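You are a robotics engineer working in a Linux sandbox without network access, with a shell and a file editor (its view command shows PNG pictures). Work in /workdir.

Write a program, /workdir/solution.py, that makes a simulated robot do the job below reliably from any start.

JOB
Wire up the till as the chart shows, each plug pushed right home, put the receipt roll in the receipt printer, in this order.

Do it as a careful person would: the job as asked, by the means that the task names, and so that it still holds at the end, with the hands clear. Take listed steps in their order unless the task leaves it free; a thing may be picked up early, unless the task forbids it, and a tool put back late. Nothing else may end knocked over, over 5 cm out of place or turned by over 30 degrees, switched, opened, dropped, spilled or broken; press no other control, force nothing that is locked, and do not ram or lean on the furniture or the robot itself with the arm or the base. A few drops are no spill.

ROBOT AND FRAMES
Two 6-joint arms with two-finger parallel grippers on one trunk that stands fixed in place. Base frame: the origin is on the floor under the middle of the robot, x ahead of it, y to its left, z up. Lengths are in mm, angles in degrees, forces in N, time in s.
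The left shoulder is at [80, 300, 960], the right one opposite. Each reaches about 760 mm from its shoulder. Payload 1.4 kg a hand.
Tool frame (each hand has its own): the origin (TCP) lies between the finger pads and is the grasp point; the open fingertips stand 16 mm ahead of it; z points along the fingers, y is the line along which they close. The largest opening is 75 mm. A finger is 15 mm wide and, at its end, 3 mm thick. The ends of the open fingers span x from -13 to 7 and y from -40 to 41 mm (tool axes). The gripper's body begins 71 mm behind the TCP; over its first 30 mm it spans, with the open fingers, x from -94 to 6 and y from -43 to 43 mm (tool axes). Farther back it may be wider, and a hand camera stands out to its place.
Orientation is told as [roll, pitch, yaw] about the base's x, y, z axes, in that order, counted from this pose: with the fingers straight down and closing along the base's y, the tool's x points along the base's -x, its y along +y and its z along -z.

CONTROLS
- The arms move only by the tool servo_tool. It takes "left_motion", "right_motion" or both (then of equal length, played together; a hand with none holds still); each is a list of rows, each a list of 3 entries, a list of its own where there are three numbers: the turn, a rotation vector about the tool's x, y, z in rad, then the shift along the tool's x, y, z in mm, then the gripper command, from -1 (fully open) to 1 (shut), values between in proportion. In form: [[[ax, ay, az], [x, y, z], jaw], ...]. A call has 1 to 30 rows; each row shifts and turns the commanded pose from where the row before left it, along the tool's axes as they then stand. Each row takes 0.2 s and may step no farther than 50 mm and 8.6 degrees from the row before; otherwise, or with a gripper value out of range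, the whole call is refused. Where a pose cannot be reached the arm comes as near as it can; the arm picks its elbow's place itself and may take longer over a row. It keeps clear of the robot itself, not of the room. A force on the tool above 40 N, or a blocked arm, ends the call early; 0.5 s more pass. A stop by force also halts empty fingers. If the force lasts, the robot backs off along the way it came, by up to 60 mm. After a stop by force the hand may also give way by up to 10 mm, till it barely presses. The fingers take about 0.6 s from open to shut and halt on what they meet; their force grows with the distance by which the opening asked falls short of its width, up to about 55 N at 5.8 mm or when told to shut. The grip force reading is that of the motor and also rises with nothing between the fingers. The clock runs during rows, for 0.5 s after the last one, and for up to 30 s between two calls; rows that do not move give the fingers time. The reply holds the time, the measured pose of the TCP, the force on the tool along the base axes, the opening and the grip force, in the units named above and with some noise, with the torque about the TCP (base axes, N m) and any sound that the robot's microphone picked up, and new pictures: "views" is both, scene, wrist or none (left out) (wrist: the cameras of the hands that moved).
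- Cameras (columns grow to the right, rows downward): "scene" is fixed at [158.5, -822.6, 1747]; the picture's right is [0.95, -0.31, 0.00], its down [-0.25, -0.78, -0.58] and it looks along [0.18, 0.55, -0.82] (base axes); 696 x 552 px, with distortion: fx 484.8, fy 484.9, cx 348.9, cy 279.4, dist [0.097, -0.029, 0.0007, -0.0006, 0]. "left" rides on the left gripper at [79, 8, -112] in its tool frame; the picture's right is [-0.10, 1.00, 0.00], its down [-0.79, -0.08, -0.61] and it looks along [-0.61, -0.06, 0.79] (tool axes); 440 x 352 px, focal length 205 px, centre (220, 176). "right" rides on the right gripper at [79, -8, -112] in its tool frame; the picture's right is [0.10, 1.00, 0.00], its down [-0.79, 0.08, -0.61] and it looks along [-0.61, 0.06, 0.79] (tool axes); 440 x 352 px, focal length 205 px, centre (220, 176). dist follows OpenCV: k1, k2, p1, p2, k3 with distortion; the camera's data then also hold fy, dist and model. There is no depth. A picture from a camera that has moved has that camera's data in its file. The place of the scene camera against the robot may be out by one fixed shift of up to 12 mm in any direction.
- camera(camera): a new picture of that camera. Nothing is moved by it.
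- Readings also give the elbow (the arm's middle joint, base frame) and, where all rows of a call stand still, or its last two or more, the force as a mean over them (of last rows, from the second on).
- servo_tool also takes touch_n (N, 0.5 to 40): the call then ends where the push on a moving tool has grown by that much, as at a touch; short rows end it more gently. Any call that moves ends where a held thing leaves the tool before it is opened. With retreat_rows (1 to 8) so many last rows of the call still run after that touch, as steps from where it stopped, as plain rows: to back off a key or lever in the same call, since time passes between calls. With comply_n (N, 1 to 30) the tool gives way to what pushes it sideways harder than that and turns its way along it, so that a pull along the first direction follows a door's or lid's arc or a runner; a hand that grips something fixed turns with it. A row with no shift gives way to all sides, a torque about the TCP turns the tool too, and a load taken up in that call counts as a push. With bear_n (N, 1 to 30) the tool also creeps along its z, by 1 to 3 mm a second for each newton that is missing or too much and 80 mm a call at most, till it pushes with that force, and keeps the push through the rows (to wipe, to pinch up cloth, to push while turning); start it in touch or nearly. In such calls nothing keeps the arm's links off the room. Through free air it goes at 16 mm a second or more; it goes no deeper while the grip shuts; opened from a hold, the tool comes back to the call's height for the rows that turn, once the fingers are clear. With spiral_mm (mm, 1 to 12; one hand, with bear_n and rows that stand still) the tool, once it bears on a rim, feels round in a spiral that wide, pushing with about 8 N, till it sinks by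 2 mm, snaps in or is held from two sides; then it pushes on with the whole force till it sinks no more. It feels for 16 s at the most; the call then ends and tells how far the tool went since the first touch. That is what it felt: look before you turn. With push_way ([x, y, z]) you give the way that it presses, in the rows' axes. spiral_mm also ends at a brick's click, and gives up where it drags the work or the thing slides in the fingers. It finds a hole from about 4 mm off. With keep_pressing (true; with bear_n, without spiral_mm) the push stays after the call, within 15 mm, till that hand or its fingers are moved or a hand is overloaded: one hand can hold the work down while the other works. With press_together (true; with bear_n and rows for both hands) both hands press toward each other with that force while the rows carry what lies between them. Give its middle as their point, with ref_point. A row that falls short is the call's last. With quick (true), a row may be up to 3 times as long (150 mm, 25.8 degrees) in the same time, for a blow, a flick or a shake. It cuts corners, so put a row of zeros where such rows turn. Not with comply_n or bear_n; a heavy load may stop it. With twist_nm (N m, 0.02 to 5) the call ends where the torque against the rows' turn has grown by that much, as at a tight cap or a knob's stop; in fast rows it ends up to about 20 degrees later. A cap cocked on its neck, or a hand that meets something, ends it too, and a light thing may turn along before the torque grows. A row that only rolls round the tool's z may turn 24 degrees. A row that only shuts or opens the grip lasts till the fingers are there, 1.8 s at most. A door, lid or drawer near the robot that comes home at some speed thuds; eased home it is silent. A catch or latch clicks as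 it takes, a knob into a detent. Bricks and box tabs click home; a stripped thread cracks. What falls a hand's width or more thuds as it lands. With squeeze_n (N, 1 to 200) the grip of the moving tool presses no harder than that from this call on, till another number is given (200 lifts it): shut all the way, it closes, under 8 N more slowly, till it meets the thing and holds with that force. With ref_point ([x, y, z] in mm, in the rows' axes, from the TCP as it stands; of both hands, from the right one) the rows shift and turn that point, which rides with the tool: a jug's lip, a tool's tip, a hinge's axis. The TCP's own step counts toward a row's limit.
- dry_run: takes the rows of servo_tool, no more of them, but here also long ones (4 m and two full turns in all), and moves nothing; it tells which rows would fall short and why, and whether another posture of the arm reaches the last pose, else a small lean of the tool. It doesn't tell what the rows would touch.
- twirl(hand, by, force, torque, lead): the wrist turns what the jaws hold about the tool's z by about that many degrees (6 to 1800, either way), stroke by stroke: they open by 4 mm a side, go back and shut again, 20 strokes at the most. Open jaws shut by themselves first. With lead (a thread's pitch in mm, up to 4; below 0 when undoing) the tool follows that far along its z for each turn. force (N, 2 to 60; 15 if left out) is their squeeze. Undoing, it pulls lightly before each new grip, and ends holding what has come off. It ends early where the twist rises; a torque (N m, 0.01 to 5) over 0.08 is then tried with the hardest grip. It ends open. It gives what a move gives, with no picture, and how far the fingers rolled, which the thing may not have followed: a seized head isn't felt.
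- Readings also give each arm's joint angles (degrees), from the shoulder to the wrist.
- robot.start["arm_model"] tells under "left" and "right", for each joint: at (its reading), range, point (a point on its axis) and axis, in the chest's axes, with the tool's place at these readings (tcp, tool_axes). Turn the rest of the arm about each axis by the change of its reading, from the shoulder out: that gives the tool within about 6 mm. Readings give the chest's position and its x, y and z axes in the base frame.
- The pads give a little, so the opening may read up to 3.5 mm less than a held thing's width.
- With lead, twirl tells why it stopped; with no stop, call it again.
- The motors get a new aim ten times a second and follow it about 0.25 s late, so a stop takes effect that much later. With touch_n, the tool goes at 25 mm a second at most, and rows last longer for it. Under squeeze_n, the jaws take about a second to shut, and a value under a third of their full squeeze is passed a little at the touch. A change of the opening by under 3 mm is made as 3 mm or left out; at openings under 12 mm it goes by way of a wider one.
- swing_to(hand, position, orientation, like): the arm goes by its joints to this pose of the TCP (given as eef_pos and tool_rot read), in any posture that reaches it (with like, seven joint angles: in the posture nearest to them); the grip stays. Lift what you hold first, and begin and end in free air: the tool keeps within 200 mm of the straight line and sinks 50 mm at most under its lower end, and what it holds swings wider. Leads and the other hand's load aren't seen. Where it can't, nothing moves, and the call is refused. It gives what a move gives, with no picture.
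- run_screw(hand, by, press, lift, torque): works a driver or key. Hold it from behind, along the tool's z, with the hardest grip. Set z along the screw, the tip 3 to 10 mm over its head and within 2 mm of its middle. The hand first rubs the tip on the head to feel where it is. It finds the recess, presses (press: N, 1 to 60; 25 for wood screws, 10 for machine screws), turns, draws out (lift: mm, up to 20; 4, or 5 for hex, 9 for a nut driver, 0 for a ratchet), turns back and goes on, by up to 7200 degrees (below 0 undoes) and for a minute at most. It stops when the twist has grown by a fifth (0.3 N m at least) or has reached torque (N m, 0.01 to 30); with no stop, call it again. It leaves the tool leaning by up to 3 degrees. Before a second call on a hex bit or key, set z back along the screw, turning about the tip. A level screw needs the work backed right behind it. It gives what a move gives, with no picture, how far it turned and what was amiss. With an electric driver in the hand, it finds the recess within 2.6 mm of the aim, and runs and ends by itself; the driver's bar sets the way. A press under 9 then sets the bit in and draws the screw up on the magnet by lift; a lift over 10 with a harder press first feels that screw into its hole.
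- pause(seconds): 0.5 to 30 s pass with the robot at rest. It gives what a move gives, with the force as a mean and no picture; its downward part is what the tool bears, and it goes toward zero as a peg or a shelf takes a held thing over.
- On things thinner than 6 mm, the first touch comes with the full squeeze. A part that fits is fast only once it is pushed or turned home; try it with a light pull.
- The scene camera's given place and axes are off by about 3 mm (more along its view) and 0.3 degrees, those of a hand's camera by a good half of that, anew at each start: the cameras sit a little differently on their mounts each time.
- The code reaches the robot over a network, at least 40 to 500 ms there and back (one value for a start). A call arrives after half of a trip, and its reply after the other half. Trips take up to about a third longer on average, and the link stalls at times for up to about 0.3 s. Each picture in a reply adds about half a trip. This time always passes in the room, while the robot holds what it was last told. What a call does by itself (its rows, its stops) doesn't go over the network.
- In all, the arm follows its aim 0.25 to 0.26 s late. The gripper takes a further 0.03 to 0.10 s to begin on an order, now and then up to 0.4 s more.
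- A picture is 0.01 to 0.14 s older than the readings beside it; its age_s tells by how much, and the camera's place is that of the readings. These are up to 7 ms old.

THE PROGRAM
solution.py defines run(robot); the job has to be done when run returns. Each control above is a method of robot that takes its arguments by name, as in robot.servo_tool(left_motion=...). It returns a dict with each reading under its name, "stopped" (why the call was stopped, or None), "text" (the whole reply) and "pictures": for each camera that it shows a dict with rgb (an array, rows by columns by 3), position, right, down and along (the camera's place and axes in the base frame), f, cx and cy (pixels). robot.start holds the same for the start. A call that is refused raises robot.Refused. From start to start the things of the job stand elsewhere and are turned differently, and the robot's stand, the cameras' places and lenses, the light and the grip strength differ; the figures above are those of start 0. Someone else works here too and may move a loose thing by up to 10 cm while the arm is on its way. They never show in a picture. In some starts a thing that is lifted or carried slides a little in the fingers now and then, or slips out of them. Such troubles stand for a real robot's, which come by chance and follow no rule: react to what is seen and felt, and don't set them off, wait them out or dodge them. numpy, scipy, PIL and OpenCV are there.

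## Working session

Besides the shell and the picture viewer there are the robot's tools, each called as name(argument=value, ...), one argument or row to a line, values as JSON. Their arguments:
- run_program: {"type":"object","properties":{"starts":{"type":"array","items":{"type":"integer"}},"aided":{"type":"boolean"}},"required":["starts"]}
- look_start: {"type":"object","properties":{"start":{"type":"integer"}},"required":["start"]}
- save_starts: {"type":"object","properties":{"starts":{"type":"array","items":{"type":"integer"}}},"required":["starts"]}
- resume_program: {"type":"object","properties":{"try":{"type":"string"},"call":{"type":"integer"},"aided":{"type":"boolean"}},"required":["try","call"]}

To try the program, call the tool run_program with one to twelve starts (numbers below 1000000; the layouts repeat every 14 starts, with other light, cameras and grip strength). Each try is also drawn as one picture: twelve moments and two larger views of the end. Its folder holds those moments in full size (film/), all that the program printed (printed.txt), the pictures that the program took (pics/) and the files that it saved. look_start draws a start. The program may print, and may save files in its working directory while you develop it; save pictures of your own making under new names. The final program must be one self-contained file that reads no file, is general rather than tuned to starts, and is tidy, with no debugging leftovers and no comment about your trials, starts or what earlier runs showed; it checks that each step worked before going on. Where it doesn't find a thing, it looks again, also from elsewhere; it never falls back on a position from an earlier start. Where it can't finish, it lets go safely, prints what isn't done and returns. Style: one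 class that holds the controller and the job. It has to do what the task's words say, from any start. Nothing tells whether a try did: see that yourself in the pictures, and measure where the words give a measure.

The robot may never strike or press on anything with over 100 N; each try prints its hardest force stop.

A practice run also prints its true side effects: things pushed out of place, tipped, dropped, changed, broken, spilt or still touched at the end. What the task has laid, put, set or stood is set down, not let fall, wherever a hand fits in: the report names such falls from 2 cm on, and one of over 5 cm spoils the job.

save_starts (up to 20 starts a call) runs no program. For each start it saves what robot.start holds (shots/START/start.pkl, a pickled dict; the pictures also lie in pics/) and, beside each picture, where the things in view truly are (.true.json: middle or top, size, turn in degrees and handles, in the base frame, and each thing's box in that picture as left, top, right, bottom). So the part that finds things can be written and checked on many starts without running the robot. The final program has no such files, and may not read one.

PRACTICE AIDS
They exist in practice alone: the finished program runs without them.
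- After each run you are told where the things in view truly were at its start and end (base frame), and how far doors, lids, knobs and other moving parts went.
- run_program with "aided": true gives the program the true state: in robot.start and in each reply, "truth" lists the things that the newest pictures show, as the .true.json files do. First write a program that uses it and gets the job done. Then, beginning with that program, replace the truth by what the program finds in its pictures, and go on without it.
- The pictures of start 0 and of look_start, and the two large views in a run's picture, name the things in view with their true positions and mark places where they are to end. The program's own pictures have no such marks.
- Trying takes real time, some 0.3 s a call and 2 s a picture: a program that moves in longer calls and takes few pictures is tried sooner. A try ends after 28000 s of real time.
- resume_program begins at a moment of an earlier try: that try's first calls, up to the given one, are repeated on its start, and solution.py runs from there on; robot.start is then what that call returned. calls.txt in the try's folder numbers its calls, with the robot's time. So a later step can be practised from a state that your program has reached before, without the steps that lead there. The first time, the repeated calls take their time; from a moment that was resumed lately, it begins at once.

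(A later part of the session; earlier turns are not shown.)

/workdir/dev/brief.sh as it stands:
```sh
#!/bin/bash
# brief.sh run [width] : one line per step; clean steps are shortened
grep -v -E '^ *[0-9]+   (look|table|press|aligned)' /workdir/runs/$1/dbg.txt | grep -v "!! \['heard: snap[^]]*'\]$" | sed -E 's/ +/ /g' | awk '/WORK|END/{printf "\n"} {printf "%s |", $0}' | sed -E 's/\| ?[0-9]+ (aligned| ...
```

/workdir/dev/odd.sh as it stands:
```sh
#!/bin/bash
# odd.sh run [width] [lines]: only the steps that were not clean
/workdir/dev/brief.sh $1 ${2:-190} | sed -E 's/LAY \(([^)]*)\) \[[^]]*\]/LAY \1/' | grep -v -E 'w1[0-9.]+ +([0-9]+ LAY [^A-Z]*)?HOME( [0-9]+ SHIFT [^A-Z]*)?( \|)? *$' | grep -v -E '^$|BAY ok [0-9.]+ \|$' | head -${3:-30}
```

run_program(
  starts=[154,155,156,157,158,159,160,161,162,164,165,167],
)

```text
start 154: the program ran to its end; ended at 1638 s after 523 calls; force stops 0; side effects: none; picture: runs/023_start154/film.png
truly, at the start (base frame, mm): white lead middle [470.0, 142.0, 744.0]; white plug middle [459.0, -31.0, 746.0], turned 177.0 degrees; white plug middle [472.0, 316.0, 747.0], turned 1.0 degrees; yellow lead middle [490.0, 69.0, 745.0]; yellow plug middle [512.0, -102.0, 747.0], turned -178.0 degrees; yellow plug middle [442.0, 237.0, 748.0], turned 21.0 degrees; red lead middle [463.0, -346.0, 743.0]; red plug middle [449.0, -171.0, 747.0], turned 4.0 degrees; red plug middle [476.0, -521.0, 747.0], turned -176.0 degrees; green lead middle [369.0, -476.0, 743.0]; green plug middle [369.0, -302.0, 745.0], turned 0.0 degrees; green plug middle [369.0, -649.0, 745.0], turned 180.0 degrees; blue lead middle [521.0, -382.0, 743.0]; blue plug middle [521.0, -208.0, 745.0], turned 0.0 degrees; blue plug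 middle [521.0, -555.0, 745.0], turned 180.0 degrees; receipt roll middle [500.0, 225.0, 769.0], turned 0.0 degrees
truly, at the end (base frame, mm): white lead middle [462.0, 19.0, 797.0]; white plug middle [529.0, -100.0, 843.0], turned -91.0 degrees; white plug middle [529.0, 135.0, 770.0], turned -89.0 degrees; yellow lead middle [449.0, -55.0, 792.0]; yellow plug middle [530.0, 30.0, 780.0], turned -89.0 degrees; yellow plug middle [530.0, -150.0, 843.0], turned -90.0 degrees; red lead middle [438.0, -218.0, 791.0]; red plug middle [530.0, -200.0, 842.0], turned -90.0 degrees; red plug middle [530.0, -260.0, 780.0], turned -91.0 degrees; green lead middle [449.0, -314.0, 785.0]; green plug middle [528.0, -250.0, 843.0], turned -90.0 degrees; green plug middle [528.0, -405.0, 780.0], turned -90.0 degrees; blue lead middle [464.0, -397.0, 788.0]; blue plug middle [528.0, -300.0, 843.0], turned -90.0 degrees; blue plug middle [528.0, -515.0, 780.0], turned -90.0 degrees; receipt roll middle [601.0, 30.0, 804.0], turned -1.0 degrees
The till is wired up and the roll is in the printer.

start 155: the program ran to its end; ended at 1685 s after 593 calls; force stops 0; side effects: none; picture: runs/023_start155/film.png
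truly, at the start (base frame, mm): white lead middle [345.0, 136.0, 743.0]; white plug middle [312.0, -35.0, 746.0], turned 169.0 degrees; white plug middle [377.0, 306.0, 746.0], turned -11.0 degrees; yellow lead middle [419.0, 135.0, 744.0]; yellow plug middle [408.0, -43.0, 747.0], turned 173.0 degrees; yellow plug middle [450.0, 305.0, 747.0], turned -7.0 degrees; red lead middle [416.0, -395.0, 743.0]; red plug middle [417.0, -226.0, 747.0], turned -11.0 degrees; red plug middle [426.0, -567.0, 747.0], turned 177.0 degrees; green lead middle [305.0, -370.0, 743.0]; green plug middle [303.0, -197.0, 745.0], turned 1.0 degrees; green plug middle [307.0, -544.0, 745.0], turned -179.0 degrees; blue lead middle [450.0, -496.0, 745.0]; blue plug middle [438.0, -330.0, 746.0], turned -8.0 degrees; blue plug middle [454.0, -661.0, 745.0], turned 167.0 degrees; receipt roll middle [450.0, 225.0, 769.0], turned 0.0 degrees
truly, at the end (base frame, mm): white lead middle [413.0, 18.0, 798.0]; white plug middle [479.0, -100.0, 843.0], turned -90.0 degrees; white plug middle [479.0, 135.0, 770.0], turned -90.0 degrees; yellow lead middle [361.0, 88.0, 753.0]; yellow plug middle [481.0, 30.0, 780.0], turned -90.0 degrees; yellow plug middle [420.0, 174.0, 748.0], turned -58.0 degrees; red lead middle [386.0, -214.0, 800.0]; red plug middle [481.0, -260.0, 780.0], turned -90.0 degrees; red plug middle [481.0, -200.0, 843.0], turned -90.0 degrees; green lead middle [398.0, -316.0, 786.0]; green plug middle [478.0, -250.0, 843.0], turned -90.0 degrees; green plug middle [479.0, -405.0, 780.0], turned -90.0 degrees; blue lead middle [414.0, -397.0, 788.0]; blue plug middle [478.0, -300.0, 843.0], turned -90.0 degrees; blue plug middle [478.0, -515.0, 780.0], turned -90.0 degrees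; receipt roll middle [451.0, 228.0, 769.0], turned 0.0 degrees
Not done: no plug is home in the till PRINTER socket; the roll is not in the printer.

start 156: the program ran to its end; ended at 942 s after 361 calls; force stops 0; side effects: none; picture: runs/023_start156/film.png
truly, at the start (base frame, mm): white lead middle [327.0, 206.0, 743.0]; white plug middle [347.0, 33.0, 746.0], turned -173.0 degrees; white plug middle [307.0, 378.0, 746.0], turned 7.0 degrees; yellow lead middle [419.0, 111.0, 743.0]; yellow plug middle [445.0, -62.0, 747.0], turned -171.0 degrees; yellow plug middle [393.0, 285.0, 747.0], turned 8.0 degrees; red lead middle [469.0, -342.0, 743.0]; red plug middle [459.0, -167.0, 747.0], turned 3.0 degrees; red plug middle [479.0, -517.0, 747.0], turned -177.0 degrees; green lead middle [313.0, -277.0, 743.0]; green plug middle [310.0, -103.0, 745.0], turned 1.0 degrees; green plug middle [316.0, -450.0, 745.0], turned -179.0 degrees; blue lead middle [415.0, -340.0, 743.0]; blue plug middle [393.0, -168.0, 745.0], turned 7.0 degrees; blue plug middle [437.0, -512.0, 745.0], turned -173.0 degrees; receipt roll middle [450.0, 325.0, 769.0], turned 0.0 degrees
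truly, at the end (base frame, mm): white lead middle [412.0, 118.0, 796.0]; white plug middle [479.0, 0.0, 843.0], turned -90.0 degrees; white plug middle [479.0, 235.0, 770.0], turned -90.0 degrees; yellow lead middle [397.0, 46.0, 796.0]; yellow plug middle [481.0, -50.0, 843.0], turned -90.0 degrees; yellow plug middle [481.0, 130.0, 780.0], turned -90.0 degrees; red lead middle [389.0, -122.0, 792.0]; red plug middle [481.0, -160.0, 780.0], turned -90.0 degrees; red plug middle [481.0, -100.0, 843.0], turned -90.0 degrees; green lead middle [396.0, -219.0, 788.0]; green plug middle [479.0, -150.0, 843.0], turned -90.0 degrees; green plug middle [479.0, -305.0, 780.0], turned -90.0 degrees; blue lead middle [413.0, -298.0, 788.0]; blue plug middle [479.0, -200.0, 843.0], turned -90.0 degrees; blue plug middle [478.0, -415.0, 780.0], turned -90.0 degrees; receipt roll middle [551.0, 129.0, 804.0], turned 0.0 degrees
The till is wired up and the roll is in the printer.

start 157: the program ran to its end; ended at 1216 s after 401 calls; force stops 0; side effects: none; picture: runs/023_start157/film.png
truly, at the start (base frame, mm): white lead middle [395.0, 59.0, 743.0]; white plug middle [404.0, -112.0, 746.0], turned 177.0 degrees; white plug middle [395.0, 229.0, 747.0], turned -9.0 degrees; yellow lead middle [382.0, 196.0, 743.0]; yellow plug middle [390.0, 20.0, 748.0], turned -179.0 degrees; yellow plug middle [357.0, 371.0, 747.0], turned 10.0 degrees; red lead middle [443.0, -370.0, 743.0]; red plug middle [447.0, -195.0, 747.0], turned -1.0 degrees; red plug middle [439.0, -546.0, 747.0], turned 179.0 degrees; green lead middle [310.0, -366.0, 743.0]; green plug middle [325.0, -194.0, 745.0], turned -5.0 degrees; green plug middle [294.0, -539.0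, 745.0], turned 175.0 degrees; blue lead middle [350.0, -282.0, 743.0]; blue plug middle [320.0, -110.0, 745.0], turned 5.0 degrees; blue plug middle [350.0, -455.0, 745.0], turned -175.0 degrees; receipt roll middle [450.0, 325.0, 769.0], turned 0.0 degrees
truly, at the end (base frame, mm): white lead middle [413.0, 113.0, 804.0]; white plug middle [479.0, 235.0, 770.0], turned 91.0 degrees; white plug middle [479.0, 0.0, 843.0], turned 90.0 degrees; yellow lead middle [396.0, 46.0, 798.0]; yellow plug middle [481.0, -50.0, 843.0], turned -90.0 degrees; yellow plug middle [481.0, 130.0, 780.0], turned -90.0 degrees; red lead middle [388.0, -123.0, 794.0]; red plug middle [481.0, -160.0, 780.0], turned -90.0 degrees; red plug middle [481.0, -100.0, 843.0], turned -90.0 degrees; green lead middle [399.0, -215.0, 786.0]; green plug middle [479.0, -150.0, 843.0], turned -90.0 degrees; green plug middle [479.0, -305.0, 780.0], turned -90.0 degrees; blue lead middle [407.0, -301.0, 793.0]; blue plug middle [479.0, -200.0, 843.0], turned -90.0 degrees; blue plug middle [479.0, -415.0, 780.0], turned -90.0 degrees; receipt roll middle [552.0, 128.0, 804.0], turned 0.0 degrees
The till is wired up and the roll is in the printer.

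start 158: the program ran to its end; ended at 994 s after 372 calls; force stops 0; side effects: none; picture: runs/023_start158/film.png
truly, at the start (base frame, mm): white lead middle [378.0, 143.0, 743.0]; white plug middle [376.0, -31.0, 746.0], turned 179.0 degrees; white plug middle [380.0, 317.0, 746.0], turned -1.0 degrees; yellow lead middle [530.0, 190.0, 743.0]; yellow plug middle [511.0, 13.0, 747.0], turned 178.0 degrees; yellow plug middle [523.0, 363.0, 747.0], turned -2.0 degrees; red lead middle [495.0, -411.0, 743.0]; red plug middle [512.0, -237.0, 747.0], turned -6.0 degrees; red plug middle [478.0, -586.0, 747.0], turned 174.0 degrees; green lead middle [358.0, -284.0, 743.0]; green plug middle [352.0, -110.0, 745.0], turned 2.0 degrees; green plug middle [364.0, -457.0, 745.0], turned -178.0 degrees; blue lead middle [435.0, -314.0, 743.0]; blue plug middle [440.0, -140.0, 745.0], turned -2.0 degrees; blue plug middle [430.0, -487.0, 745.0], turned 178.0 degrees; receipt roll middle [500.0, 275.0, 769.0], turned 0.0 degrees
truly, at the end (base frame, mm): white lead middle [462.0, 68.0, 797.0]; white plug middle [529.0, -50.0, 843.0], turned -90.0 degrees; white plug middle [529.0, 185.0, 770.0], turned -89.0 degrees; yellow lead middle [449.0, -23.0, 790.0]; yellow plug middle [530.0, -99.0, 843.0], turned -91.0 degrees; yellow plug middle [530.0, 80.0, 780.0], turned -90.0 degrees; red lead middle [438.0, -172.0, 791.0]; red plug middle [531.0, -150.0, 843.0], turned -90.0 degrees; red plug middle [531.0, -210.0, 780.0], turned -90.0 degrees; green lead middle [448.0, -266.0, 787.0]; green plug middle [529.0, -200.0, 843.0], turned -90.0 degrees; green plug middle [529.0, -355.0, 780.0], turned -90.0 degrees; blue lead middle [464.0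, -347.0, 788.0]; blue plug middle [529.0, -250.0, 843.0], turned -90.0 degrees; blue plug middle [529.0, -465.0, 780.0], turned -90.0 degrees; receipt roll middle [597.0, 79.0, 804.0], turned -1.0 degrees
The till is wired up and the roll is in the printer.

start 159: the program ran to its end; ended at 1163 s after 406 calls; force stops 1, the hardest at 40 N; side effects: none; picture: runs/023_start159/film.png
truly, at the start (base frame, mm): white lead middle [315.0, 7.0, 743.0]; white plug middle [318.0, -167.0, 746.0], turned -179.0 degrees; white plug middle [311.0, 181.0, 746.0], turned 1.0 degrees; yellow lead middle [408.0, 86.0, 743.0]; yellow plug middle [438.0, -87.0, 747.0], turned -170.0 degrees; yellow plug middle [379.0, 259.0, 747.0], turned 10.0 degrees; red lead middle [429.0, -407.0, 744.0]; red plug middle [400.0, -234.0, 747.0], turned 9.0 degrees; red plug middle [454.0, -580.0, 747.0], turned -174.0 degrees; green lead middle [309.0, -409.0, 743.0]; green plug middle [296.0, -236.0, 745.0], turned 4.0 degrees; green plug middle [322.0, -582.0, 745.0], turned -176.0 degrees; blue lead middle [433.0, -424.0, 743.0]; blue plug middle [464.0, -253.0, 745.0], turned -10.0 degrees; blue plug middle [401.0, -594.0, 745.0], turned 169.0 degrees; receipt roll middle [450.0, 225.0, 769.0], turned 0.0 degrees
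truly, at the end (base frame, mm): white lead middle [411.0, 17.0, 795.0]; white plug middle [478.0, -100.0, 842.0], turned -90.0 degrees; white plug middle [478.0, 134.0, 770.0], turned -87.0 degrees; yellow lead middle [399.0, -71.0, 799.0]; yellow plug middle [480.0, 30.0, 780.0], turned -90.0 degrees; yellow plug middle [480.0, -150.0, 843.0], turned -91.0 degrees; red lead middle [387.0, -221.0, 792.0]; red plug middle [481.0, -200.0, 843.0], turned -90.0 degrees; red plug middle [481.0, -260.0, 780.0], turned -90.0 degrees; green lead middle [397.0, -317.0, 787.0]; green plug middle [478.0, -250.0, 843.0], turned -90.0 degrees; green plug middle [479.0, -405.0, 780.0], turned -90.0 degrees; blue lead middle [413.0, -398.0, 788.0]; blue plug middle [478.0, -300.0, 843.0], turned -90.0 degrees; blue plug middle [479.0, -515.0, 780.0], turned -90.0 degrees; receipt roll middle [548.0, 30.0, 804.0], turned -1.0 degrees
The till is wired up and the roll is in the printer.

start 160: the program ran to its end; ended at 1355 s after 512 calls; force stops 0; side effects: none; picture: runs/023_start160/film.png
truly, at the start (base frame, mm): white lead middle [414.0, 64.0, 743.0]; white plug middle [434.0, -109.0, 746.0], turned -173.0 degrees; white plug middle [394.0, 236.0, 746.0], turned 7.0 degrees; yellow lead middle [457.0, -13.0, 743.0]; yellow plug middle [456.0, -188.0, 747.0], turned 180.0 degrees; yellow plug middle [459.0, 163.0, 747.0], turned -1.0 degrees; red lead middle [425.0, -375.0, 743.0]; red plug middle [406.0, -202.0, 747.0], turned 5.0 degrees; red plug middle [444.0, -548.0, 747.0], turned -175.0 degrees; green lead middle [350.0, -300.0, 743.0]; green plug middle [353.0, -127.0, 745.0], turned -1.0 degrees; green plug middle [347.0,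 -474.0, 745.0], turned 179.0 degrees; blue lead middle [416.0, -447.0, 744.0]; blue plug middle [447.0, -276.0, 746.0], turned -12.0 degrees; blue plug middle [403.0, -620.0, 745.0], turned 180.0 degrees; receipt roll middle [450.0, 275.0, 769.0], turned 0.0 degrees
truly, at the end (base frame, mm): white lead middle [412.0, 68.0, 797.0]; white plug middle [479.0, -50.0, 842.0], turned -90.0 degrees; white plug middle [479.0, 185.0, 770.0], turned -89.0 degrees; yellow lead middle [397.0, -4.0, 794.0]; yellow plug middle [480.0, 80.0, 780.0], turned -89.0 degrees; red lead middle [388.0, -171.0, 794.0]; red plug middle [481.0, -210.0, 780.0], turned -90.0 degrees; green lead middle [399.0, -264.0, 786.0]; green plug middle [479.0, -200.0, 843.0], turned -90.0 degrees; green plug middle [478.0, -355.0, 780.0], turned -90.0 degrees; blue lead middle [413.0, -348.0, 789.0]; blue plug middle [479.0, -250.0, 843.0], turned -90.0 degrees; blue plug middle [479.0, -465.0, 780.0], turned -90.0 degrees; receipt roll middle [553.0, 81.0, 804.0], turned 180.0 degrees; receipt printer top [550.0, 80.0, 780.0], turned -90.0 degrees
The till is wired up and the roll is in the printer.

start 161: the program ran to its end; ended at 1070 s after 401 calls; force stops 0; side effects: none; picture: runs/023_start161/film.png
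truly, at the start (base frame, mm): white lead middle [333.0, 107.0, 743.0]; white plug middle [322.0, -65.0, 746.0], turned -180.0 degrees; white plug middle [382.0, 268.0, 746.0], turned -26.0 degrees; yellow lead middle [372.0, 9.0, 743.0]; yellow plug middle [368.0, -165.0, 747.0], turned -180.0 degrees; yellow plug middle [397.0, 180.0, 747.0], turned -15.0 degrees; red lead middle [444.0, -424.0, 743.0]; red plug middle [428.0, -249.0, 747.0], turned 6.0 degrees; red plug middle [462.0, -598.0, 747.0], turned -174.0 degrees; green lead middle [303.0, -464.0, 743.0]; green plug middle [288.0, -291.0, 745.0], turned 5.0 degrees; green plug middle [318.0, -637.0, 745.0], turned -175.0 degrees; blue lead middle [330.0, -391.0, 743.0]; blue plug middle [301.0, -220.0, 745.0], turned 10.0 degrees; blue plug middle [358.0, -562.0, 745.0], turned -170.0 degrees; receipt roll middle [450.0, 225.0, 769.0], turned 0.0 degrees
truly, at the end (base frame, mm): white lead middle [412.0, 18.0, 796.0]; white plug middle [479.0, -100.0, 842.0], turned -90.0 degrees; white plug middle [479.0, 135.0, 770.0], turned -90.0 degrees; yellow lead middle [397.0, -56.0, 794.0]; yellow plug middle [481.0, -150.0, 843.0], turned -90.0 degrees; yellow plug middle [481.0, 30.0, 780.0], turned -90.0 degrees; red lead middle [388.0, -225.0, 792.0]; red plug middle [481.0, -260.0, 780.0], turned -90.0 degrees; red plug middle [481.0, -200.0, 843.0], turned -90.0 degrees; green lead middle [399.0, -314.0, 785.0]; green plug middle [478.0, -250.0, 843.0], turned -90.0 degrees; green plug middle [479.0, -405.0, 780.0], turned -90.0 degrees; blue lead middle [410.0, -409.0, 796.0]; blue plug middle [478.0, -300.0, 843.0], turned -90.0 degrees; blue plug middle [479.0, -515.0, 780.0], turned -90.0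 degrees; receipt roll middle [551.0, 32.0, 804.0], turned -1.0 degrees
The till is wired up and the roll is in the printer.

start 162: the program ran to its end; ended at 1310 s after 464 calls; force stops 0; side effects: none; picture: runs/023_start162/film.png
truly, at the start (base frame, mm): white lead middle [306.0, 188.0, 743.0]; white plug middle [312.0, 15.0, 746.0], turned -178.0 degrees; white plug middle [301.0, 362.0, 746.0], turned 2.0 degrees; yellow lead middle [376.0, 136.0, 743.0]; yellow plug middle [365.0, -39.0, 747.0], turned 176.0 degrees; yellow plug middle [388.0, 311.0, 747.0], turned -4.0 degrees; red lead middle [458.0, -291.0, 743.0]; red plug middle [450.0, -116.0, 747.0], turned 3.0 degrees; red plug middle [467.0, -466.0, 747.0], turned -177.0 degrees; green lead middle [309.0, -271.0, 743.0]; green plug middle [299.0, -97.0, 745.0], turned 3.0 degrees; green plug middle [319.0, -444.0, 745.0], turned -177.0 degrees; blue lead middle [372.0, -287.0, 743.0]; blue plug middle [360.0, -114.0, 745.0], turned 4.0 degrees; blue plug middle [383.0, -460.0, 745.0], turned -176.0 degrees; receipt roll middle [450.0, 325.0, 769.0], turned 0.0 degrees
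truly, at the end (base frame, mm): white lead middle [412.0, 118.0, 796.0]; white plug middle [479.0, 0.0, 843.0], turned -90.0 degrees; white plug middle [478.0, 235.0, 770.0], turned -89.0 degrees; yellow lead middle [403.0, 25.0, 797.0]; yellow plug middle [480.0, 130.0, 780.0], turned -91.0 degrees; red lead middle [387.0, -120.0, 792.0]; red plug middle [480.0, -160.0, 780.0], turned -90.0 degrees; green lead middle [398.0, -216.0, 787.0]; green plug middle [478.0, -150.0, 843.0], turned -90.0 degrees; green plug middle [478.0, -305.0, 780.0], turned -90.0 degrees; blue lead middle [414.0, -298.0, 788.0]; blue plug middle [478.0, -200.0, 843.0], turned -90.0 degrees; blue plug middle [479.0, -415.0, 780.0], turned -90.0 degrees; receipt roll middle [549.0, 131.0, 804.0], turned 0.0 degrees; receipt printer top [550.0, 130.0, 780.0], turned -90.0 degrees
The till is wired up and the roll is in the printer.

start 164: the program ran to its end; ended at 1081 s after 388 calls; force stops 0; side effects: none; picture: runs/023_start164/film.png
truly, at the start (base frame, mm): white lead middle [354.0, 120.0, 743.0]; white plug middle [343.0, -53.0, 746.0], turned 177.0 degrees; white plug middle [364.0, 293.0, 746.0], turned -3.0 degrees; yellow lead middle [448.0, 162.0, 743.0]; yellow plug middle [486.0, -9.0, 747.0], turned -168.0 degrees; yellow plug middle [411.0, 333.0, 747.0], turned 12.0 degrees; red lead middle [515.0, -411.0, 743.0]; red plug middle [487.0, -238.0, 747.0], turned 9.0 degrees; red plug middle [544.0, -584.0, 747.0], turned -171.0 degrees; green lead middle [355.0, -384.0, 743.0]; green plug middle [369.0, -211.0, 745.0], turned -5.0 degrees; green plug middle [340.0, -557.0, 745.0], turned 175.0 degrees; blue lead middle [448.0, -309.0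, 743.0]; blue plug middle [486.0, -140.0, 745.0], turned -12.0 degrees; blue plug middle [411.0, -478.0, 745.0], turned 168.0 degrees; receipt roll middle [500.0, 275.0, 769.0], turned 0.0 degrees
truly, at the end (base frame, mm): white lead middle [462.0, 68.0, 798.0]; white plug middle [529.0, -50.0, 843.0], turned -90.0 degrees; white plug middle [529.0, 185.0, 770.0], turned -89.0 degrees; yellow lead middle [447.0, -4.0, 795.0]; yellow plug middle [531.0, -100.0, 843.0], turned -90.0 degrees; yellow plug middle [531.0, 80.0, 780.0], turned -90.0 degrees; red lead middle [438.0, -171.0, 793.0]; red plug middle [530.0, -210.0, 780.0], turned -91.0 degrees; red plug middle [531.0, -150.0, 843.0], turned -90.0 degrees; green lead middle [455.0, -259.0, 784.0]; green plug middle [528.0, -200.0, 843.0], turned -90.0 degrees; green plug middle [528.0, -355.0, 780.0], turned -90.0 degrees; blue lead middle [464.0, -348.0, 788.0]; blue plug middle [529.0, -250.0, 843.0], turned -90.0 degrees; blue plug middle [529.0, -465.0, 780.0], turned -90.0 degrees; receipt roll middle [600.0, 80.0, 804.0], turned 0.0 degrees
The till is wired up and the roll is in the printer.

start 165: the program ran to its end; ended at 1360 s after 437 calls; force stops 1, the hardest at 40 N; side effects: none; picture: runs/023_start165/film.png
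truly, at the start (base frame, mm): white lead middle [312.0, 176.0, 743.0]; white plug middle [298.0, 2.0, 746.0], turned 175.0 degrees; white plug middle [326.0, 349.0, 746.0], turned -5.0 degrees; yellow lead middle [388.0, 175.0, 743.0]; yellow plug middle [407.0, 0.0, 747.0], turned -174.0 degrees; yellow plug middle [369.0, 349.0, 747.0], turned 6.0 degrees; red lead middle [438.0, -216.0, 743.0]; red plug middle [454.0, -41.0, 747.0], turned -5.0 degrees; red plug middle [422.0, -391.0, 747.0], turned 175.0 degrees; green lead middle [300.0, -246.0, 743.0]; green plug middle [307.0, -73.0, 745.0], turned -2.0 degrees; blue lead middle [485.0, -363.0, 743.0]; blue plug middle [451.0, -194.0, 745.0], turned 11.0 degrees; blue plug middle [516.0, -535.0, 745.0], turned -169.0 degrees; receipt roll middle [450.0, 375.0, 769.0], turned 0.0 degrees; receipt printer top [550.0, 180.0, 780.0], turned -90.0 degrees
truly, at the end (base frame, mm): white lead middle [413.0, 168.0, 796.0]; white plug middle [479.0, 50.0, 843.0], turned -90.0 degrees; white plug middle [479.0, 285.0, 770.0], turned -90.0 degrees; yellow lead middle [397.0, 95.0, 795.0]; yellow plug middle [481.0, 0.0, 843.0], turned -90.0 degrees; yellow plug middle [481.0, 180.0, 780.0], turned -90.0 degrees; red lead middle [389.0, -66.0, 791.0]; red plug middle [480.0, -50.0, 843.0], turned -90.0 degrees; red plug middle [480.0, -110.0, 780.0], turned -90.0 degrees; green lead middle [397.0, -166.0, 787.0]; green plug middle [478.0, -100.0, 843.0], turned -90.0 degrees; green plug middle [478.0, -255.0, 780.0], turned -90.0 degrees; blue lead middle [408.0, -255.0, 802.0]; blue plug middle [479.0, -150.0, 843.0], turned -90.0 degrees; blue plug middle [479.0, -365.0, 780.0], turned -90.0 degrees; receipt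 roll middle [550.0, 179.0, 804.0], turned 0.0 degrees
The till is wired up and the roll is in the printer.

start 167: the program ran to its end; ended at 1124 s after 391 calls; force stops 0; side effects: none; picture: runs/023_start167/film.png
truly, at the start (base frame, mm): white lead middle [317.0, 158.0, 743.0]; white plug middle [302.0, -15.0, 746.0], turned 175.0 degrees; white plug middle [332.0, 331.0, 746.0], turned -5.0 degrees; yellow lead middle [469.0, -22.0, 743.0]; yellow plug middle [468.0, -197.0, 747.0], turned 180.0 degrees; yellow plug middle [470.0, 154.0, 747.0], turned 0.0 degrees; red lead middle [463.0, -409.0, 743.0]; red plug middle [432.0, -237.0, 747.0], turned 10.0 degrees; red plug middle [494.0, -582.0, 747.0], turned -170.0 degrees; green lead middle [329.0, -297.0, 743.0]; green plug middle [313.0, -124.0, 745.0], turned 5.0 degrees; green plug middle [344.0, -469.0, 745.0], turned -175.0 degrees; blue lead middle [368.0, -380.0, 743.0]; blue plug middle [368.0, -207.0, 745.0], turned 0.0 degrees; blue plug middle [368.0, -553.0, 745.0], turned 180.0 degrees; receipt roll middle [450.0, 275.0, 769.0], turned 0.0 degrees
truly, at the end (base frame, mm): white lead middle [413.0, 68.0, 796.0]; white plug middle [479.0, -50.0, 843.0], turned -90.0 degrees; white plug middle [479.0, 185.0, 770.0], turned -90.0 degrees; yellow lead middle [400.0, -22.0, 799.0]; yellow plug middle [480.0, 80.0, 780.0], turned -90.0 degrees; yellow plug middle [480.0, -100.0, 843.0], turned -90.0 degrees; red lead middle [388.0, -179.0, 793.0]; red plug middle [481.0, -210.0, 780.0], turned -90.0 degrees; red plug middle [481.0, -150.0, 843.0], turned -90.0 degrees; green lead middle [397.0, -266.0, 787.0]; green plug middle [479.0, -200.0, 843.0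], turned -90.0 degrees; green plug middle [478.0, -355.0, 780.0], turned -90.0 degrees; blue lead middle [414.0, -348.0, 788.0]; blue plug middle [478.0, -250.0, 843.0], turned -90.0 degrees; blue plug middle [479.0, -465.0, 780.0], turned -90.0 degrees; receipt roll middle [552.0, 79.0, 804.0], turned 0.0 degrees
The till is wired up and the roll is in the printer.
```

```bash
cd /workdir; cp -r src src_v3; for s in 155 154 157 159 160; do echo == $s; dev/odd.sh 023_start$s 200 26; done
```

```text
== 155
 52 PRINTER : r yellow (-242 184 7/90)  57 SB is not where it was 57 SHIFT (-70 262 7/48) 0 |
 57 PRINTER : l yellow (-53 382 5/48) (t20 l-26 k20 r22 s0 u0) 65 !! ['stopped in row 2 (left hand): the held thing left the tool; the commanded pose is now the measured one'] 66 SB the fingers missed
 70 PRINTER : l yellow (-60 381 4/56) (t20 l-26 k20 r12 s0 u0) 72 SB has moved 72 SHIFT (-74 256 7/58) 0 |
 72 PRINTER : l yellow (-49 376 8/58) (t0 l0 k20 r12 s0 u7.7) w14.8 86 SHIFT (-76 260 7/59) 0 |
 86 PRINTER : l yellow (-76 260 7/29) (t35 l0 k0 r12 s0 u0) w14.8 101 SHIFT (-70 264 7/62) 0 |
 101 PRINTER : l yellow (-80 264 6/32) (t20 l0 k0 r12 s0 u0) w14.8 |
 113 PRINTER : l yellow (-16 130 40/0) (t43 l0 k0 r22 s-10 u0) w14.8 125 !! ['heard: pop'] 125 LAY -175 259 7/90 HOME 147 SHIFT (-70 261 7/70) 0 |
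 147 PRINTER : l yellow (-138 291 6/40) (t20 l0 k0 r22 s0 u7.7) w14.8 161 SHIFT (-70 263 7/62) 0 |
 161 PRINTER : l yellow (-73 263 6/32) (t20 l0 k0 r22 s0 u0) w14.8 175 SHIFT (-75 264 7/60) 0 |
 175 PRINTER : l yellow (-75 264 6/30) (t20 l0 k20 r22 s0 u0) w14.8 189 SHIFT (-70 266 7/63) 0 |
 189 PRINTER : l yellow (-82 266 6/33) (t20 l-10 k0 r22 s0 u0) w14.8 204 SHIFT (-75 270 7/94) 0 |
 204 PRINTER : l yellow (-75 270 6/34) (t0 l0 k200 r22 s0 u7.7) w14.8 |
 216 PRINTER : l yellow (-16 130 40/0) (t43 l0 k0 r12 s-7 u0) w14.8 228 !! ['heard: pop'] 228 LAY -175 259 7/90 HOME 249 SHIFT (-102 263 7/95) 0 |
 249 PRINTER : l yellow (-152 383 6/95) (t0 l10 k0 r22 s0 u0) w14.8 263 SHIFT (-70 271 7/77) 0 |
 263 PRINTER : l yellow (-103 271 7/47) (t20 l-10 k0 r22 s0 u0) w14.8 278 SHIFT (-73 269 7/68) 0 |
 278 PRINTER : l yellow (-73 269 7/38) (t35 l0 k0 r22 s0 u0) w14.8 293 SHIFT (-70 268 7/68) 0 |
 293 PRINTER : l yellow (-77 268 7/38) (t35 l0 k0 r22 s0 u0) w15.2 307 SHIFT (-70 266 7/67) 0 |
 307 PRINTER : l yellow (-74 266 7/37) (t20 l0 k0 r12 s0 u0) w14.8 321 SHIFT (-70 267 7/65) 0 |
 321 PRINTER : l yellow (-74 267 6/35) (t20 l10 k0 r22 s0 u0) w14.8 |
 389 drawer : r red (-77 -127 7/78) (t48.5 l0 k-12 r22 s-10 u0) w15.2 398 LAY -175 69 7/90 415 !! ["right : row 1 (row 1: the arm can't take that pose from this posture; short by 0.
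 421 DRAWER : r red (-166 103 7/86) (t43 l0 k-12 r22 s-3 u0) w14.8 442 !! ["right : row 1 (row 1: the arm can't take that pose from this posture; short by 0.0 mm and 3.0 degrees)"] HOME |
 448 card reader : r green (-189 -446 5/-88)  w15.6 456 LAY -135 -556 6/-90 472 !! ["right : row 1 (row 1: the arm can't take that pose from this posture; short by 0.0 mm and 3.0 de
 478 CARDS : r green (-150 -553 6/-74)  w15.6 498 !! ["right : row 1 (row 1: the arm can't take that pose from this posture; short by 0.0 mm and 3.0 degrees)"] HOME 504 SHIFT (-70 -564 6/-99) 0 |
 504 scanner : r blue (-42 -564 6/-99) (t20 l0 k0 r22 s0 u0) w16.0 |
 593 END 1685.30 real 1136 cpu 215 {'PRINTER': 15, 'yellow': 2} |
== 154
 23 SHIFT (-70 1 7/-88) 0 |
 23 printer : l yellow (-32 1 6/-88) (t35 l18 k0 r22 s0 u0) w16.0 |
 68 PRINTER : l yellow (-179 322 6/61) (t20 l0 k180 r22 s0 u0) w14.8 82 SHIFT (-152 250 7/83) 0 |
 82 PRINTER : l yellow (-152 280 7/53) (t0 l0 k0 r22 s0 u0) w14.8 |
 97 PRINTER : r yellow (-153 254 7/48) (t48.5 l9 k0 r22 s-3 u0) w14.8 107 SB there is no free way |
 115 PRINTER : r yellow (-156 254 7/51) (t48.5 l0 k12 r22 s-10 u0) w14.8 126 SB there is no free way |
 134 PRINTER : r yellow (-157 260 7/51) (t48.5 l9 k0 r12 s-10 u0) w14.8 143 SB there is no free way |
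 147 PRINTER : r yellow (-16 130 40/0)  w15.2 159 !! ['heard: pop'] 159 LAY -135 -121 7/-90 M M M HOME |
 411 scanner : r blue (-24 -456 6/-89) (t0 l18 k0 r12 s0 u0) w17.1 |
 523 END 1637.60 real 1011 cpu 131 {'PRINTER': 6, 'yellow': 1} |
== 157
 137 drawer : r red (-47 -197 7/89) (t35 l-18 k0 r22 s0 u0) w15.5 |
 152 drawer : r red (-70 -224 7/89) (t48.5 l0 k-12 r22 s-10 u0) w15.2 160 LAY -110 -424 7/-90 178 !! ["right : row 1 (row 1: the arm can't take that pose from this posture; short b
 184 DRAWER : r red (-165 -440 7/-82) (t20 l0 k0 r22 s0 u7.7) w14.8 |
 225 card reader : r green (-200 -540 6/-95)  w15.9 234 LAY -135 -556 6/-90 251 !! ["right : row 1 (row 1: the arm can't take that pose from this posture; short by 0.0 mm and 3.0 d
 257 CARDS : r green (-157 -557 6/-79)  w15.9 277 !! ["right : row 1 (row 1: the arm can't take that pose from this posture; short by 0.0 mm and 3.0 degrees)"] HOME |
 314 SCANNER : r blue (-131 -661 6/-78)  w15.9 327 SB sits askew in the fingers |
 334 SCANNER : r blue (-133 -652 7/-80)  336 SB lies tipped |
 401 END 1215.30 real 769 cpu 66 {'SCANNER': 2} |
== 159
 115 POWER : l white (-227 1 7/-103) (t43 l0 k12 r22 s-3 u0) 124 SB the fingers missed |
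 129 POWER : l white (-226 3 7/-102)  135 SB is not where it was |
 135 POWER : l white (-226 4 7/-102) (t43 l0 k12 r22 s-3 u0) 143 SB the fingers missed |
 148 POWER : l white (-226 4 7/-102)  156 SB the fingers missed |
 326 SCANNER : r blue (-145 -668 6/-72)  w15.6 M HOME |
 406 END 1162.80 real 765 cpu 90 {'POWER': 4} |
== 160
 21 SHIFT (-70 183 7/88) 0 |
 21 printer : l yellow (-35 213 6/88) (t20 l10 k180 r22 s0 u0) 24 SB has moved |
 24 printer : r yellow (-39 199 7/89) (t43 l0 k-12 r22 s-3 u0) w15.1 34 LAY -175 -99 7/-90 M M M HOME 100 SHIFT (-181 -129 7/-97) 0 |
 100 PRINTER : r yellow (-156 -129 7/-67) (t20 l0 k180 r22 s0 u7.7) w14.8 |
 114 PRINTER : r yellow (-255 103 7/84)  118 SB is not where it was |
 148 power supply : l white (-101 289 7/100) (t0 l10 k180 r22 s0 u0) w11.9 156 SB there is no place for 162 SHIFT (-104 316 6/97) 0 |
 162 power supply : l white (-104 286 6/97) (t20 l0 k180 r12 s0 u0) w11.9 |
 338 CARDS : r green (-16 -305 40/0)  w16.2 351 !! ['heard: pop'] 351 LAY -135 -556 6/-90 HOME |
 512 END 1354.80 real 893 cpu 105 {'printer': 1, 'PRINTER': 2, 'power supply': 2, 'CARDS': 1, 'green': 1} |
```

```bash
cd /workdir; for s in 161 162 165 156 158 164 167; do echo == $s; dev/odd.sh 023_start$s 170 12 | grep -v "can't take that pose"; done; echo; awk '$1>=312 && $1<=329' runs/023_start157/dbg.txt | cut -c1-200 | head; echo;  awk '$1>=332 && $1<=338' runs/023_start160/dbg.txt | cut -c1-220 | head -12; echo; awk '$1>=32 && $1<=98' runs/023_start160/dbg.txt | grep -v press | cut -c1-170 | head -30
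```

```text
== 161
 52 PRINTER : r yellow (-133 -61 7/-50)  61 SB lies on another face than it seemed to 63 SHIFT (-128 -128 7/-110) 145.00 |
 63 PRINTER : r yellow (-128 -68 8/-50)R90 (t0 l0 k180 r22 s0 u0) 66 SB has moved 66 SHIFT (-138 -149 7/-113) 145.00 |
 66 PRINTER : r yellow (-138 -59 9/-53)R88 (t0 l10 k180 r22 s0 u0) w13.0 |
 158 drawer : r red (-66 -150 7/93) (t20 l-10 k0 r22 s0 u0) w14.9 |
 203 DRAWER : r red (-164 -409 8/-78) (t20 l0 k0 r22 s0 u7.7) w14.7 |
 242 card reader : r green (-176 -539 5/-85)  w15.8 250 LAY -135 -556 6/-90 M HOME |
 334 SCANNER : r blue (-120 -710 13/-87)R-45 (t35 l-26 k20 r12 s0 u0) 336 SB lies tipped |
 401 END 1070.40 real 742 cpu 95 {'PRINTER': 3, 'SCANNER': 1} |
== 162
 52 PRINTER : l yellow (-210 380 7/101) (t20 l0 k0 r22 s0 u7.7) 59 SB the fingers missed 63 SHIFT (-111 406 7/100) 0 |
 63 PRINTER : l yellow (-211 376 6/100) (t20 l0 k0 r22 s0 u7.7) 72 SB the fingers missed 76 SHIFT (-167 399 7/100) 0 |
 76 PRINTER : l yellow (-217 369 7/100) (t20 l0 k-20 r22 s0 u7.7) 85 SB the fingers missed |
 89 PRINTER : l yellow (-212 370 7/95) (t43 l0 k0 r12 s-3 u0) 99 SB the fingers missed |
 103 PRINTER : l yellow (-218 370 7/102) (t43 l0 k-12 r12 s1 u0) w14.7 119 SB sits askew in the fingers |
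 123 PRINTER : l yellow (-16 130 40/0) (t43 l0 k-12 r22 s-3 u0) 131 SB the fingers missed |
 196 POWER : l white (-212 17 6/-83)  w12.0 out inf 0.39 HOME 230 SHIFT (-70 -465 7/-87) 0 |
 230 drawer : r red (-27 -465 7/-87) (t20 l18 k0 r22 s0 u0) w16.5 |
 385 SCANNER : r blue (-148 -663 6/-73)  w15.8 M HOME |
 464 END 1310.10 real 811 cpu 77 {'PRINTER': 8, 'yellow': 1} |
== 165
 53 PRINTER : r yellow (-167 -120 7/-83) (t20 l0 k180 r22 s0 u7.7) w15.2 |
 176 DRAWER : r red (-177 -419 7/-91) (t43 l0 k0 r12 s-3 u0) w15.2 202 !! ['stopped in row 9 (right hand): the arm was blocked (hand on something outside); the commanded 
 241 DRAWER : r red (-155 -398 7/-71)  243 SB lies tipped |
 243 DRAWER : r red (-155 -400 10/-71)R37 (t43 l21 k0 r22 s-3 u0) 253 SB the fingers missed |
 257 DRAWER : r red (-152 -389 7/-66)  259 SB lies tipped |
 259 DRAWER : r red (-152 -391 10/-66)R31 (t43 l22 k0 r12 s-3 u0) 266 !! ['stopped in row 1 (right hand): the force on the tool passed its limit at 40 N (the readings are
 437 END 1359.70 real 800 cpu 67 {'DRAWER': 4} |
== 156
 110 POWER : l white (-181 13 6/-71)  w11.9 out 2.28 0.48 HOME 147 SHIFT (-135 -168 7/93) 0 |
 147 drawer : r red (-35 -168 7/93) (t20 l-18 k0 r22 s0 u0) w15.9 |
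 361 END 941.70 real 644 cpu 65 {} |
== 158
 105 POWER : l white (-191 14 7/-77)  w11.9 M HOME |
 180 DRAWER : r red (-178 -417 7/-91) (t20 l0 k0 r22 s0 u7.7) w14.6 |
 372 END 994.20 real 694 cpu 67 {} |
== 164
 158 DRAWER : r red (-195 -404 7/-87) (t43 l0 k0 r22 s1 u0) 165 SB the fingers missed |
 192 card reader : r green (-29 -235 5/9) (t43 l0 k0 r22 s-7 u0) w15.8 201 LAY -135 -556 6/-90 M M HOME |
 250 CARDS : r green (-145 -552 6/-77)  252 SB lies tipped 252 SHIFT (-142 -584 6/-109) 145.00 |
 252 CARDS : r green (-142 -554 8/-79)R88 (t0 l-10 k0 r22 s0 u0) w10.2 |
 388 END 1080.50 real 759 cpu 81 {'DRAWER': 1, 'CARDS': 2} |
== 167
 21 SHIFT (-70 204 7/87) 0 |
 21 printer : l yellow (-22 204 6/87) (t20 l34 k160 r12 s0 u0) 33 SB the fingers missed 37 SHIFT None None 37 SHIFT (-70 -144 7/98) 0 |
 37 printer : l yellow (-27 -144 8/98)P-7 (t35 l18 k180 r12 s0 u0) w15.0 |
 53 printer : l yellow (-65 -149 7/-83) (t43 l0 k0 r12 s-3 u0) 56 SB lies tipped |
 90 PRINTER : l yellow (-185 379 7/85) (t20 l0 k0 r12 s0 u7.7) w14.5 |
 391 END 1123.70 real 756 cpu 89 {'printer': 3} |

 312   look r marks 3 [-41.1 -411.5 105.6 0.5 -49.4 0.0] corr [0.6 2.2 -0.6]
 312   out scanner 1.18 0.90
 312 HOME scanner
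 314   look r marks 2 [-204.6 -659.4 167.2 0.4 -20.3 -0.1] corr [-0.5 0.6 -0.6]
 314   table b(-131 -661 6 / -78)1.0 roll (-47 326 29 / -1)
 314 WORK till SCANNER : r blue (-131 -661 6 / -78) (t43 l0 k0 r22 s-3 u0)
 316   look r marks 0 [-134.6 -633.0 86.7 0.5 -42.4 -78.5] corr [0.1 0.2 -0.1]
 320   look r marks 0 [-131.1 -652.6 38.4 0.4 -43.0 -79.1] corr [-0.2 0.0 -0.2]
 323   picked w 15.90 prior [6.3 -0.0 -9.6 0.0 -3.6 0.0]
 325   look r marks 5 [-72.5 -204.6 87.6 -0.4 -42.6 -0.3] corr [0.5 -3.8 0.3] held 0.96 [6.4 0.8 -13.9 0.0 -26.3 0.2]

 333   look r marks 1 [-122.6 -597.2 167.8 -0.3 -20.1 25.2] corr [-0.2 0.2 -0.2]
 333   table b(-110 -498 5 / -75)1.0 b(-40 -193 5 / 49)0.9 roll (-47 322 33 / -0)
 336   look l marks 0 [-141.6 277.2 161.8 -0.7 -0.6 0.5] corr [0.1 -0.1 0.0]
 336   table b(-110 -498 5 / -75)0.9 b(-40 -193 5 / 49)0.8 roll (-47 322 33 / -0)
 338   look l marks 1 [-110.4 399.9 164.3 -0.3 -0.1 -19.6] corr [0.3 -0.0 0.2]
 338   table b(-110 -498 5 / -75)0.8 b(-40 -193 5 / 49)0.8 roll (-47 322 33 / -0)
 338 WORK till CARDS : r green (-16 -305 40 / 0) (t43 l0 k0 r22 s-3 u0)

  34   picked w 15.10 prior [7.4 0.0 -8.0 -0.0 -3.5 0.0]
  34 LAY (-175 -99 7 / -90) [400, 0, -20, 45]
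  40   look r marks 4 [-78.0 128.0 49.1 -0.3 -42.5 0.9] corr [-1.1 -0.9 -2.8] held 0.94 [7.2 0.2 -8.4 -0.0 -2.1 0.0]
  43   look r marks 4 [-49.2 132.9 46.8 0.4 -44.7 0.1] corr [-1.1 0.9 -0.3] held 0.92 [7.0 0.1 -8.2 -0.0 -2.4 -0.0]
  45   look r marks 2 [-38.8 128.8 49.7 -0.6 -44.8 0.4] corr [-0.0 0.2 -0.2] held 0.94 [7.0 0.1 -8.2 -0.0 -2.6 -0.0]
  46   aligned [-0.5 0.5 -0.0]
  49 MISSED receipt printer
  53   look r marks 4 [-74.6 127.4 44.7 -0.7 -42.8 0.6] corr [1.1 -2.0 -1.9] held 0.96 [7.4 0.2 -8.3 0.0 -2.7 -0.0]
  56   look r marks 3 [-46.6 133.0 50.1 0.5 -44.6 -0.3] corr [-1.4 1.6 0.8] held 0.94 [7.3 0.2 -8.1 0.0 -2.7 -0.0]
  58   look r marks 2 [-39.0 130.7 49.3 -0.0 -44.6 -0.1] corr [0.1 0.2 0.1] held 0.94 [7.3 0.2 -8.1 0.0 -2.4 -0.0]
  59   aligned [-0.5 0.5 0.3]
  62 MISSED receipt printer
  66   look r marks 4 [-73.1 126.8 46.1 -0.9 -42.8 0.7] corr [0.9 -1.7 -1.6] held 0.96 [7.7 0.2 -8.2 0.0 -2.4 0.0]
  69   look r marks 3 [-48.0 130.7 51.1 0.5 -44.7 -0.3] corr [-0.9 1.4 0.9] held 0.96 [7.6 0.2 -8.1 0.0 -2.8 0.0]
  72   look r marks 2 [-41.4 128.8 48.0 -0.5 -44.1 0.4] corr [-0.1 0.2 -0.1] held 0.93 [7.6 0.2 -8.1 0.0 -3.2 0.0]
  77   aligned [0.3 1.2 0.0]
  80 MISSED receipt printer
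  84   look r marks 4 [-76.8 126.1 46.2 -1.0 -42.7 0.8] corr [0.6 -1.5 -1.3] held 0.96 [7.4 0.2 -8.1 0.1 -3.2 -0.0]
  87   look r marks 3 [-46.3 132.8 52.5 0.5 -44.0 -0.2] corr [-0.9 1.3 1.0] held 0.94 [7.4 0.2 -8.2 0.0 -3.3 0.0]
  89   look r marks 2 [-38.5 129.7 49.6 -0.0 -43.9 0.2] corr [0.1 0.1 0.1] held 0.94 [7.4 0.2 -8.2 0.1 -3.1 0.0]
  92   aligned [0.9 -1.4 -1.5]
  95 !! ['heard: snap']
  98   look r marks 3 [-42.6 125.0 91.3 -0.2 -43.7 -0.4] corr [0.5 -1.2 -1.4]
  98   out receipt printer 1.18 0.98
  98 HOME receipt printer
```

```bash
cd /workdir; ls; wc -l src/*.py; ls runs | tail -5; cat build.sh
```

```text
__pycache__
build.sh
dev
pics
runs
shots
solution.py
src
src_v1
src_v2
src_v3
start0
  267 src/a_model.py
   90 src/b_scene.py
  147 src/c_marks.py
  219 src/d_plugs.py
  390 src/e_core.py
  699 src/f_job.py
 1812 total
023_start161
023_start162
023_start164
023_start165
023_start167
#!/bin/bash
# build.sh [extra dev file]: src/*.py -> dev/main.py ; solution.py = main + dbg + extra ; "final" = main only
cd /workdir; cat src/*.py > dev/main.py
if [ "$1" = final ]; then cp dev/main.py solution.py; else cat dev/main.py dev/dbg.py dev/$1 > solution.py; fi
python -m py_compile solution.py
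```

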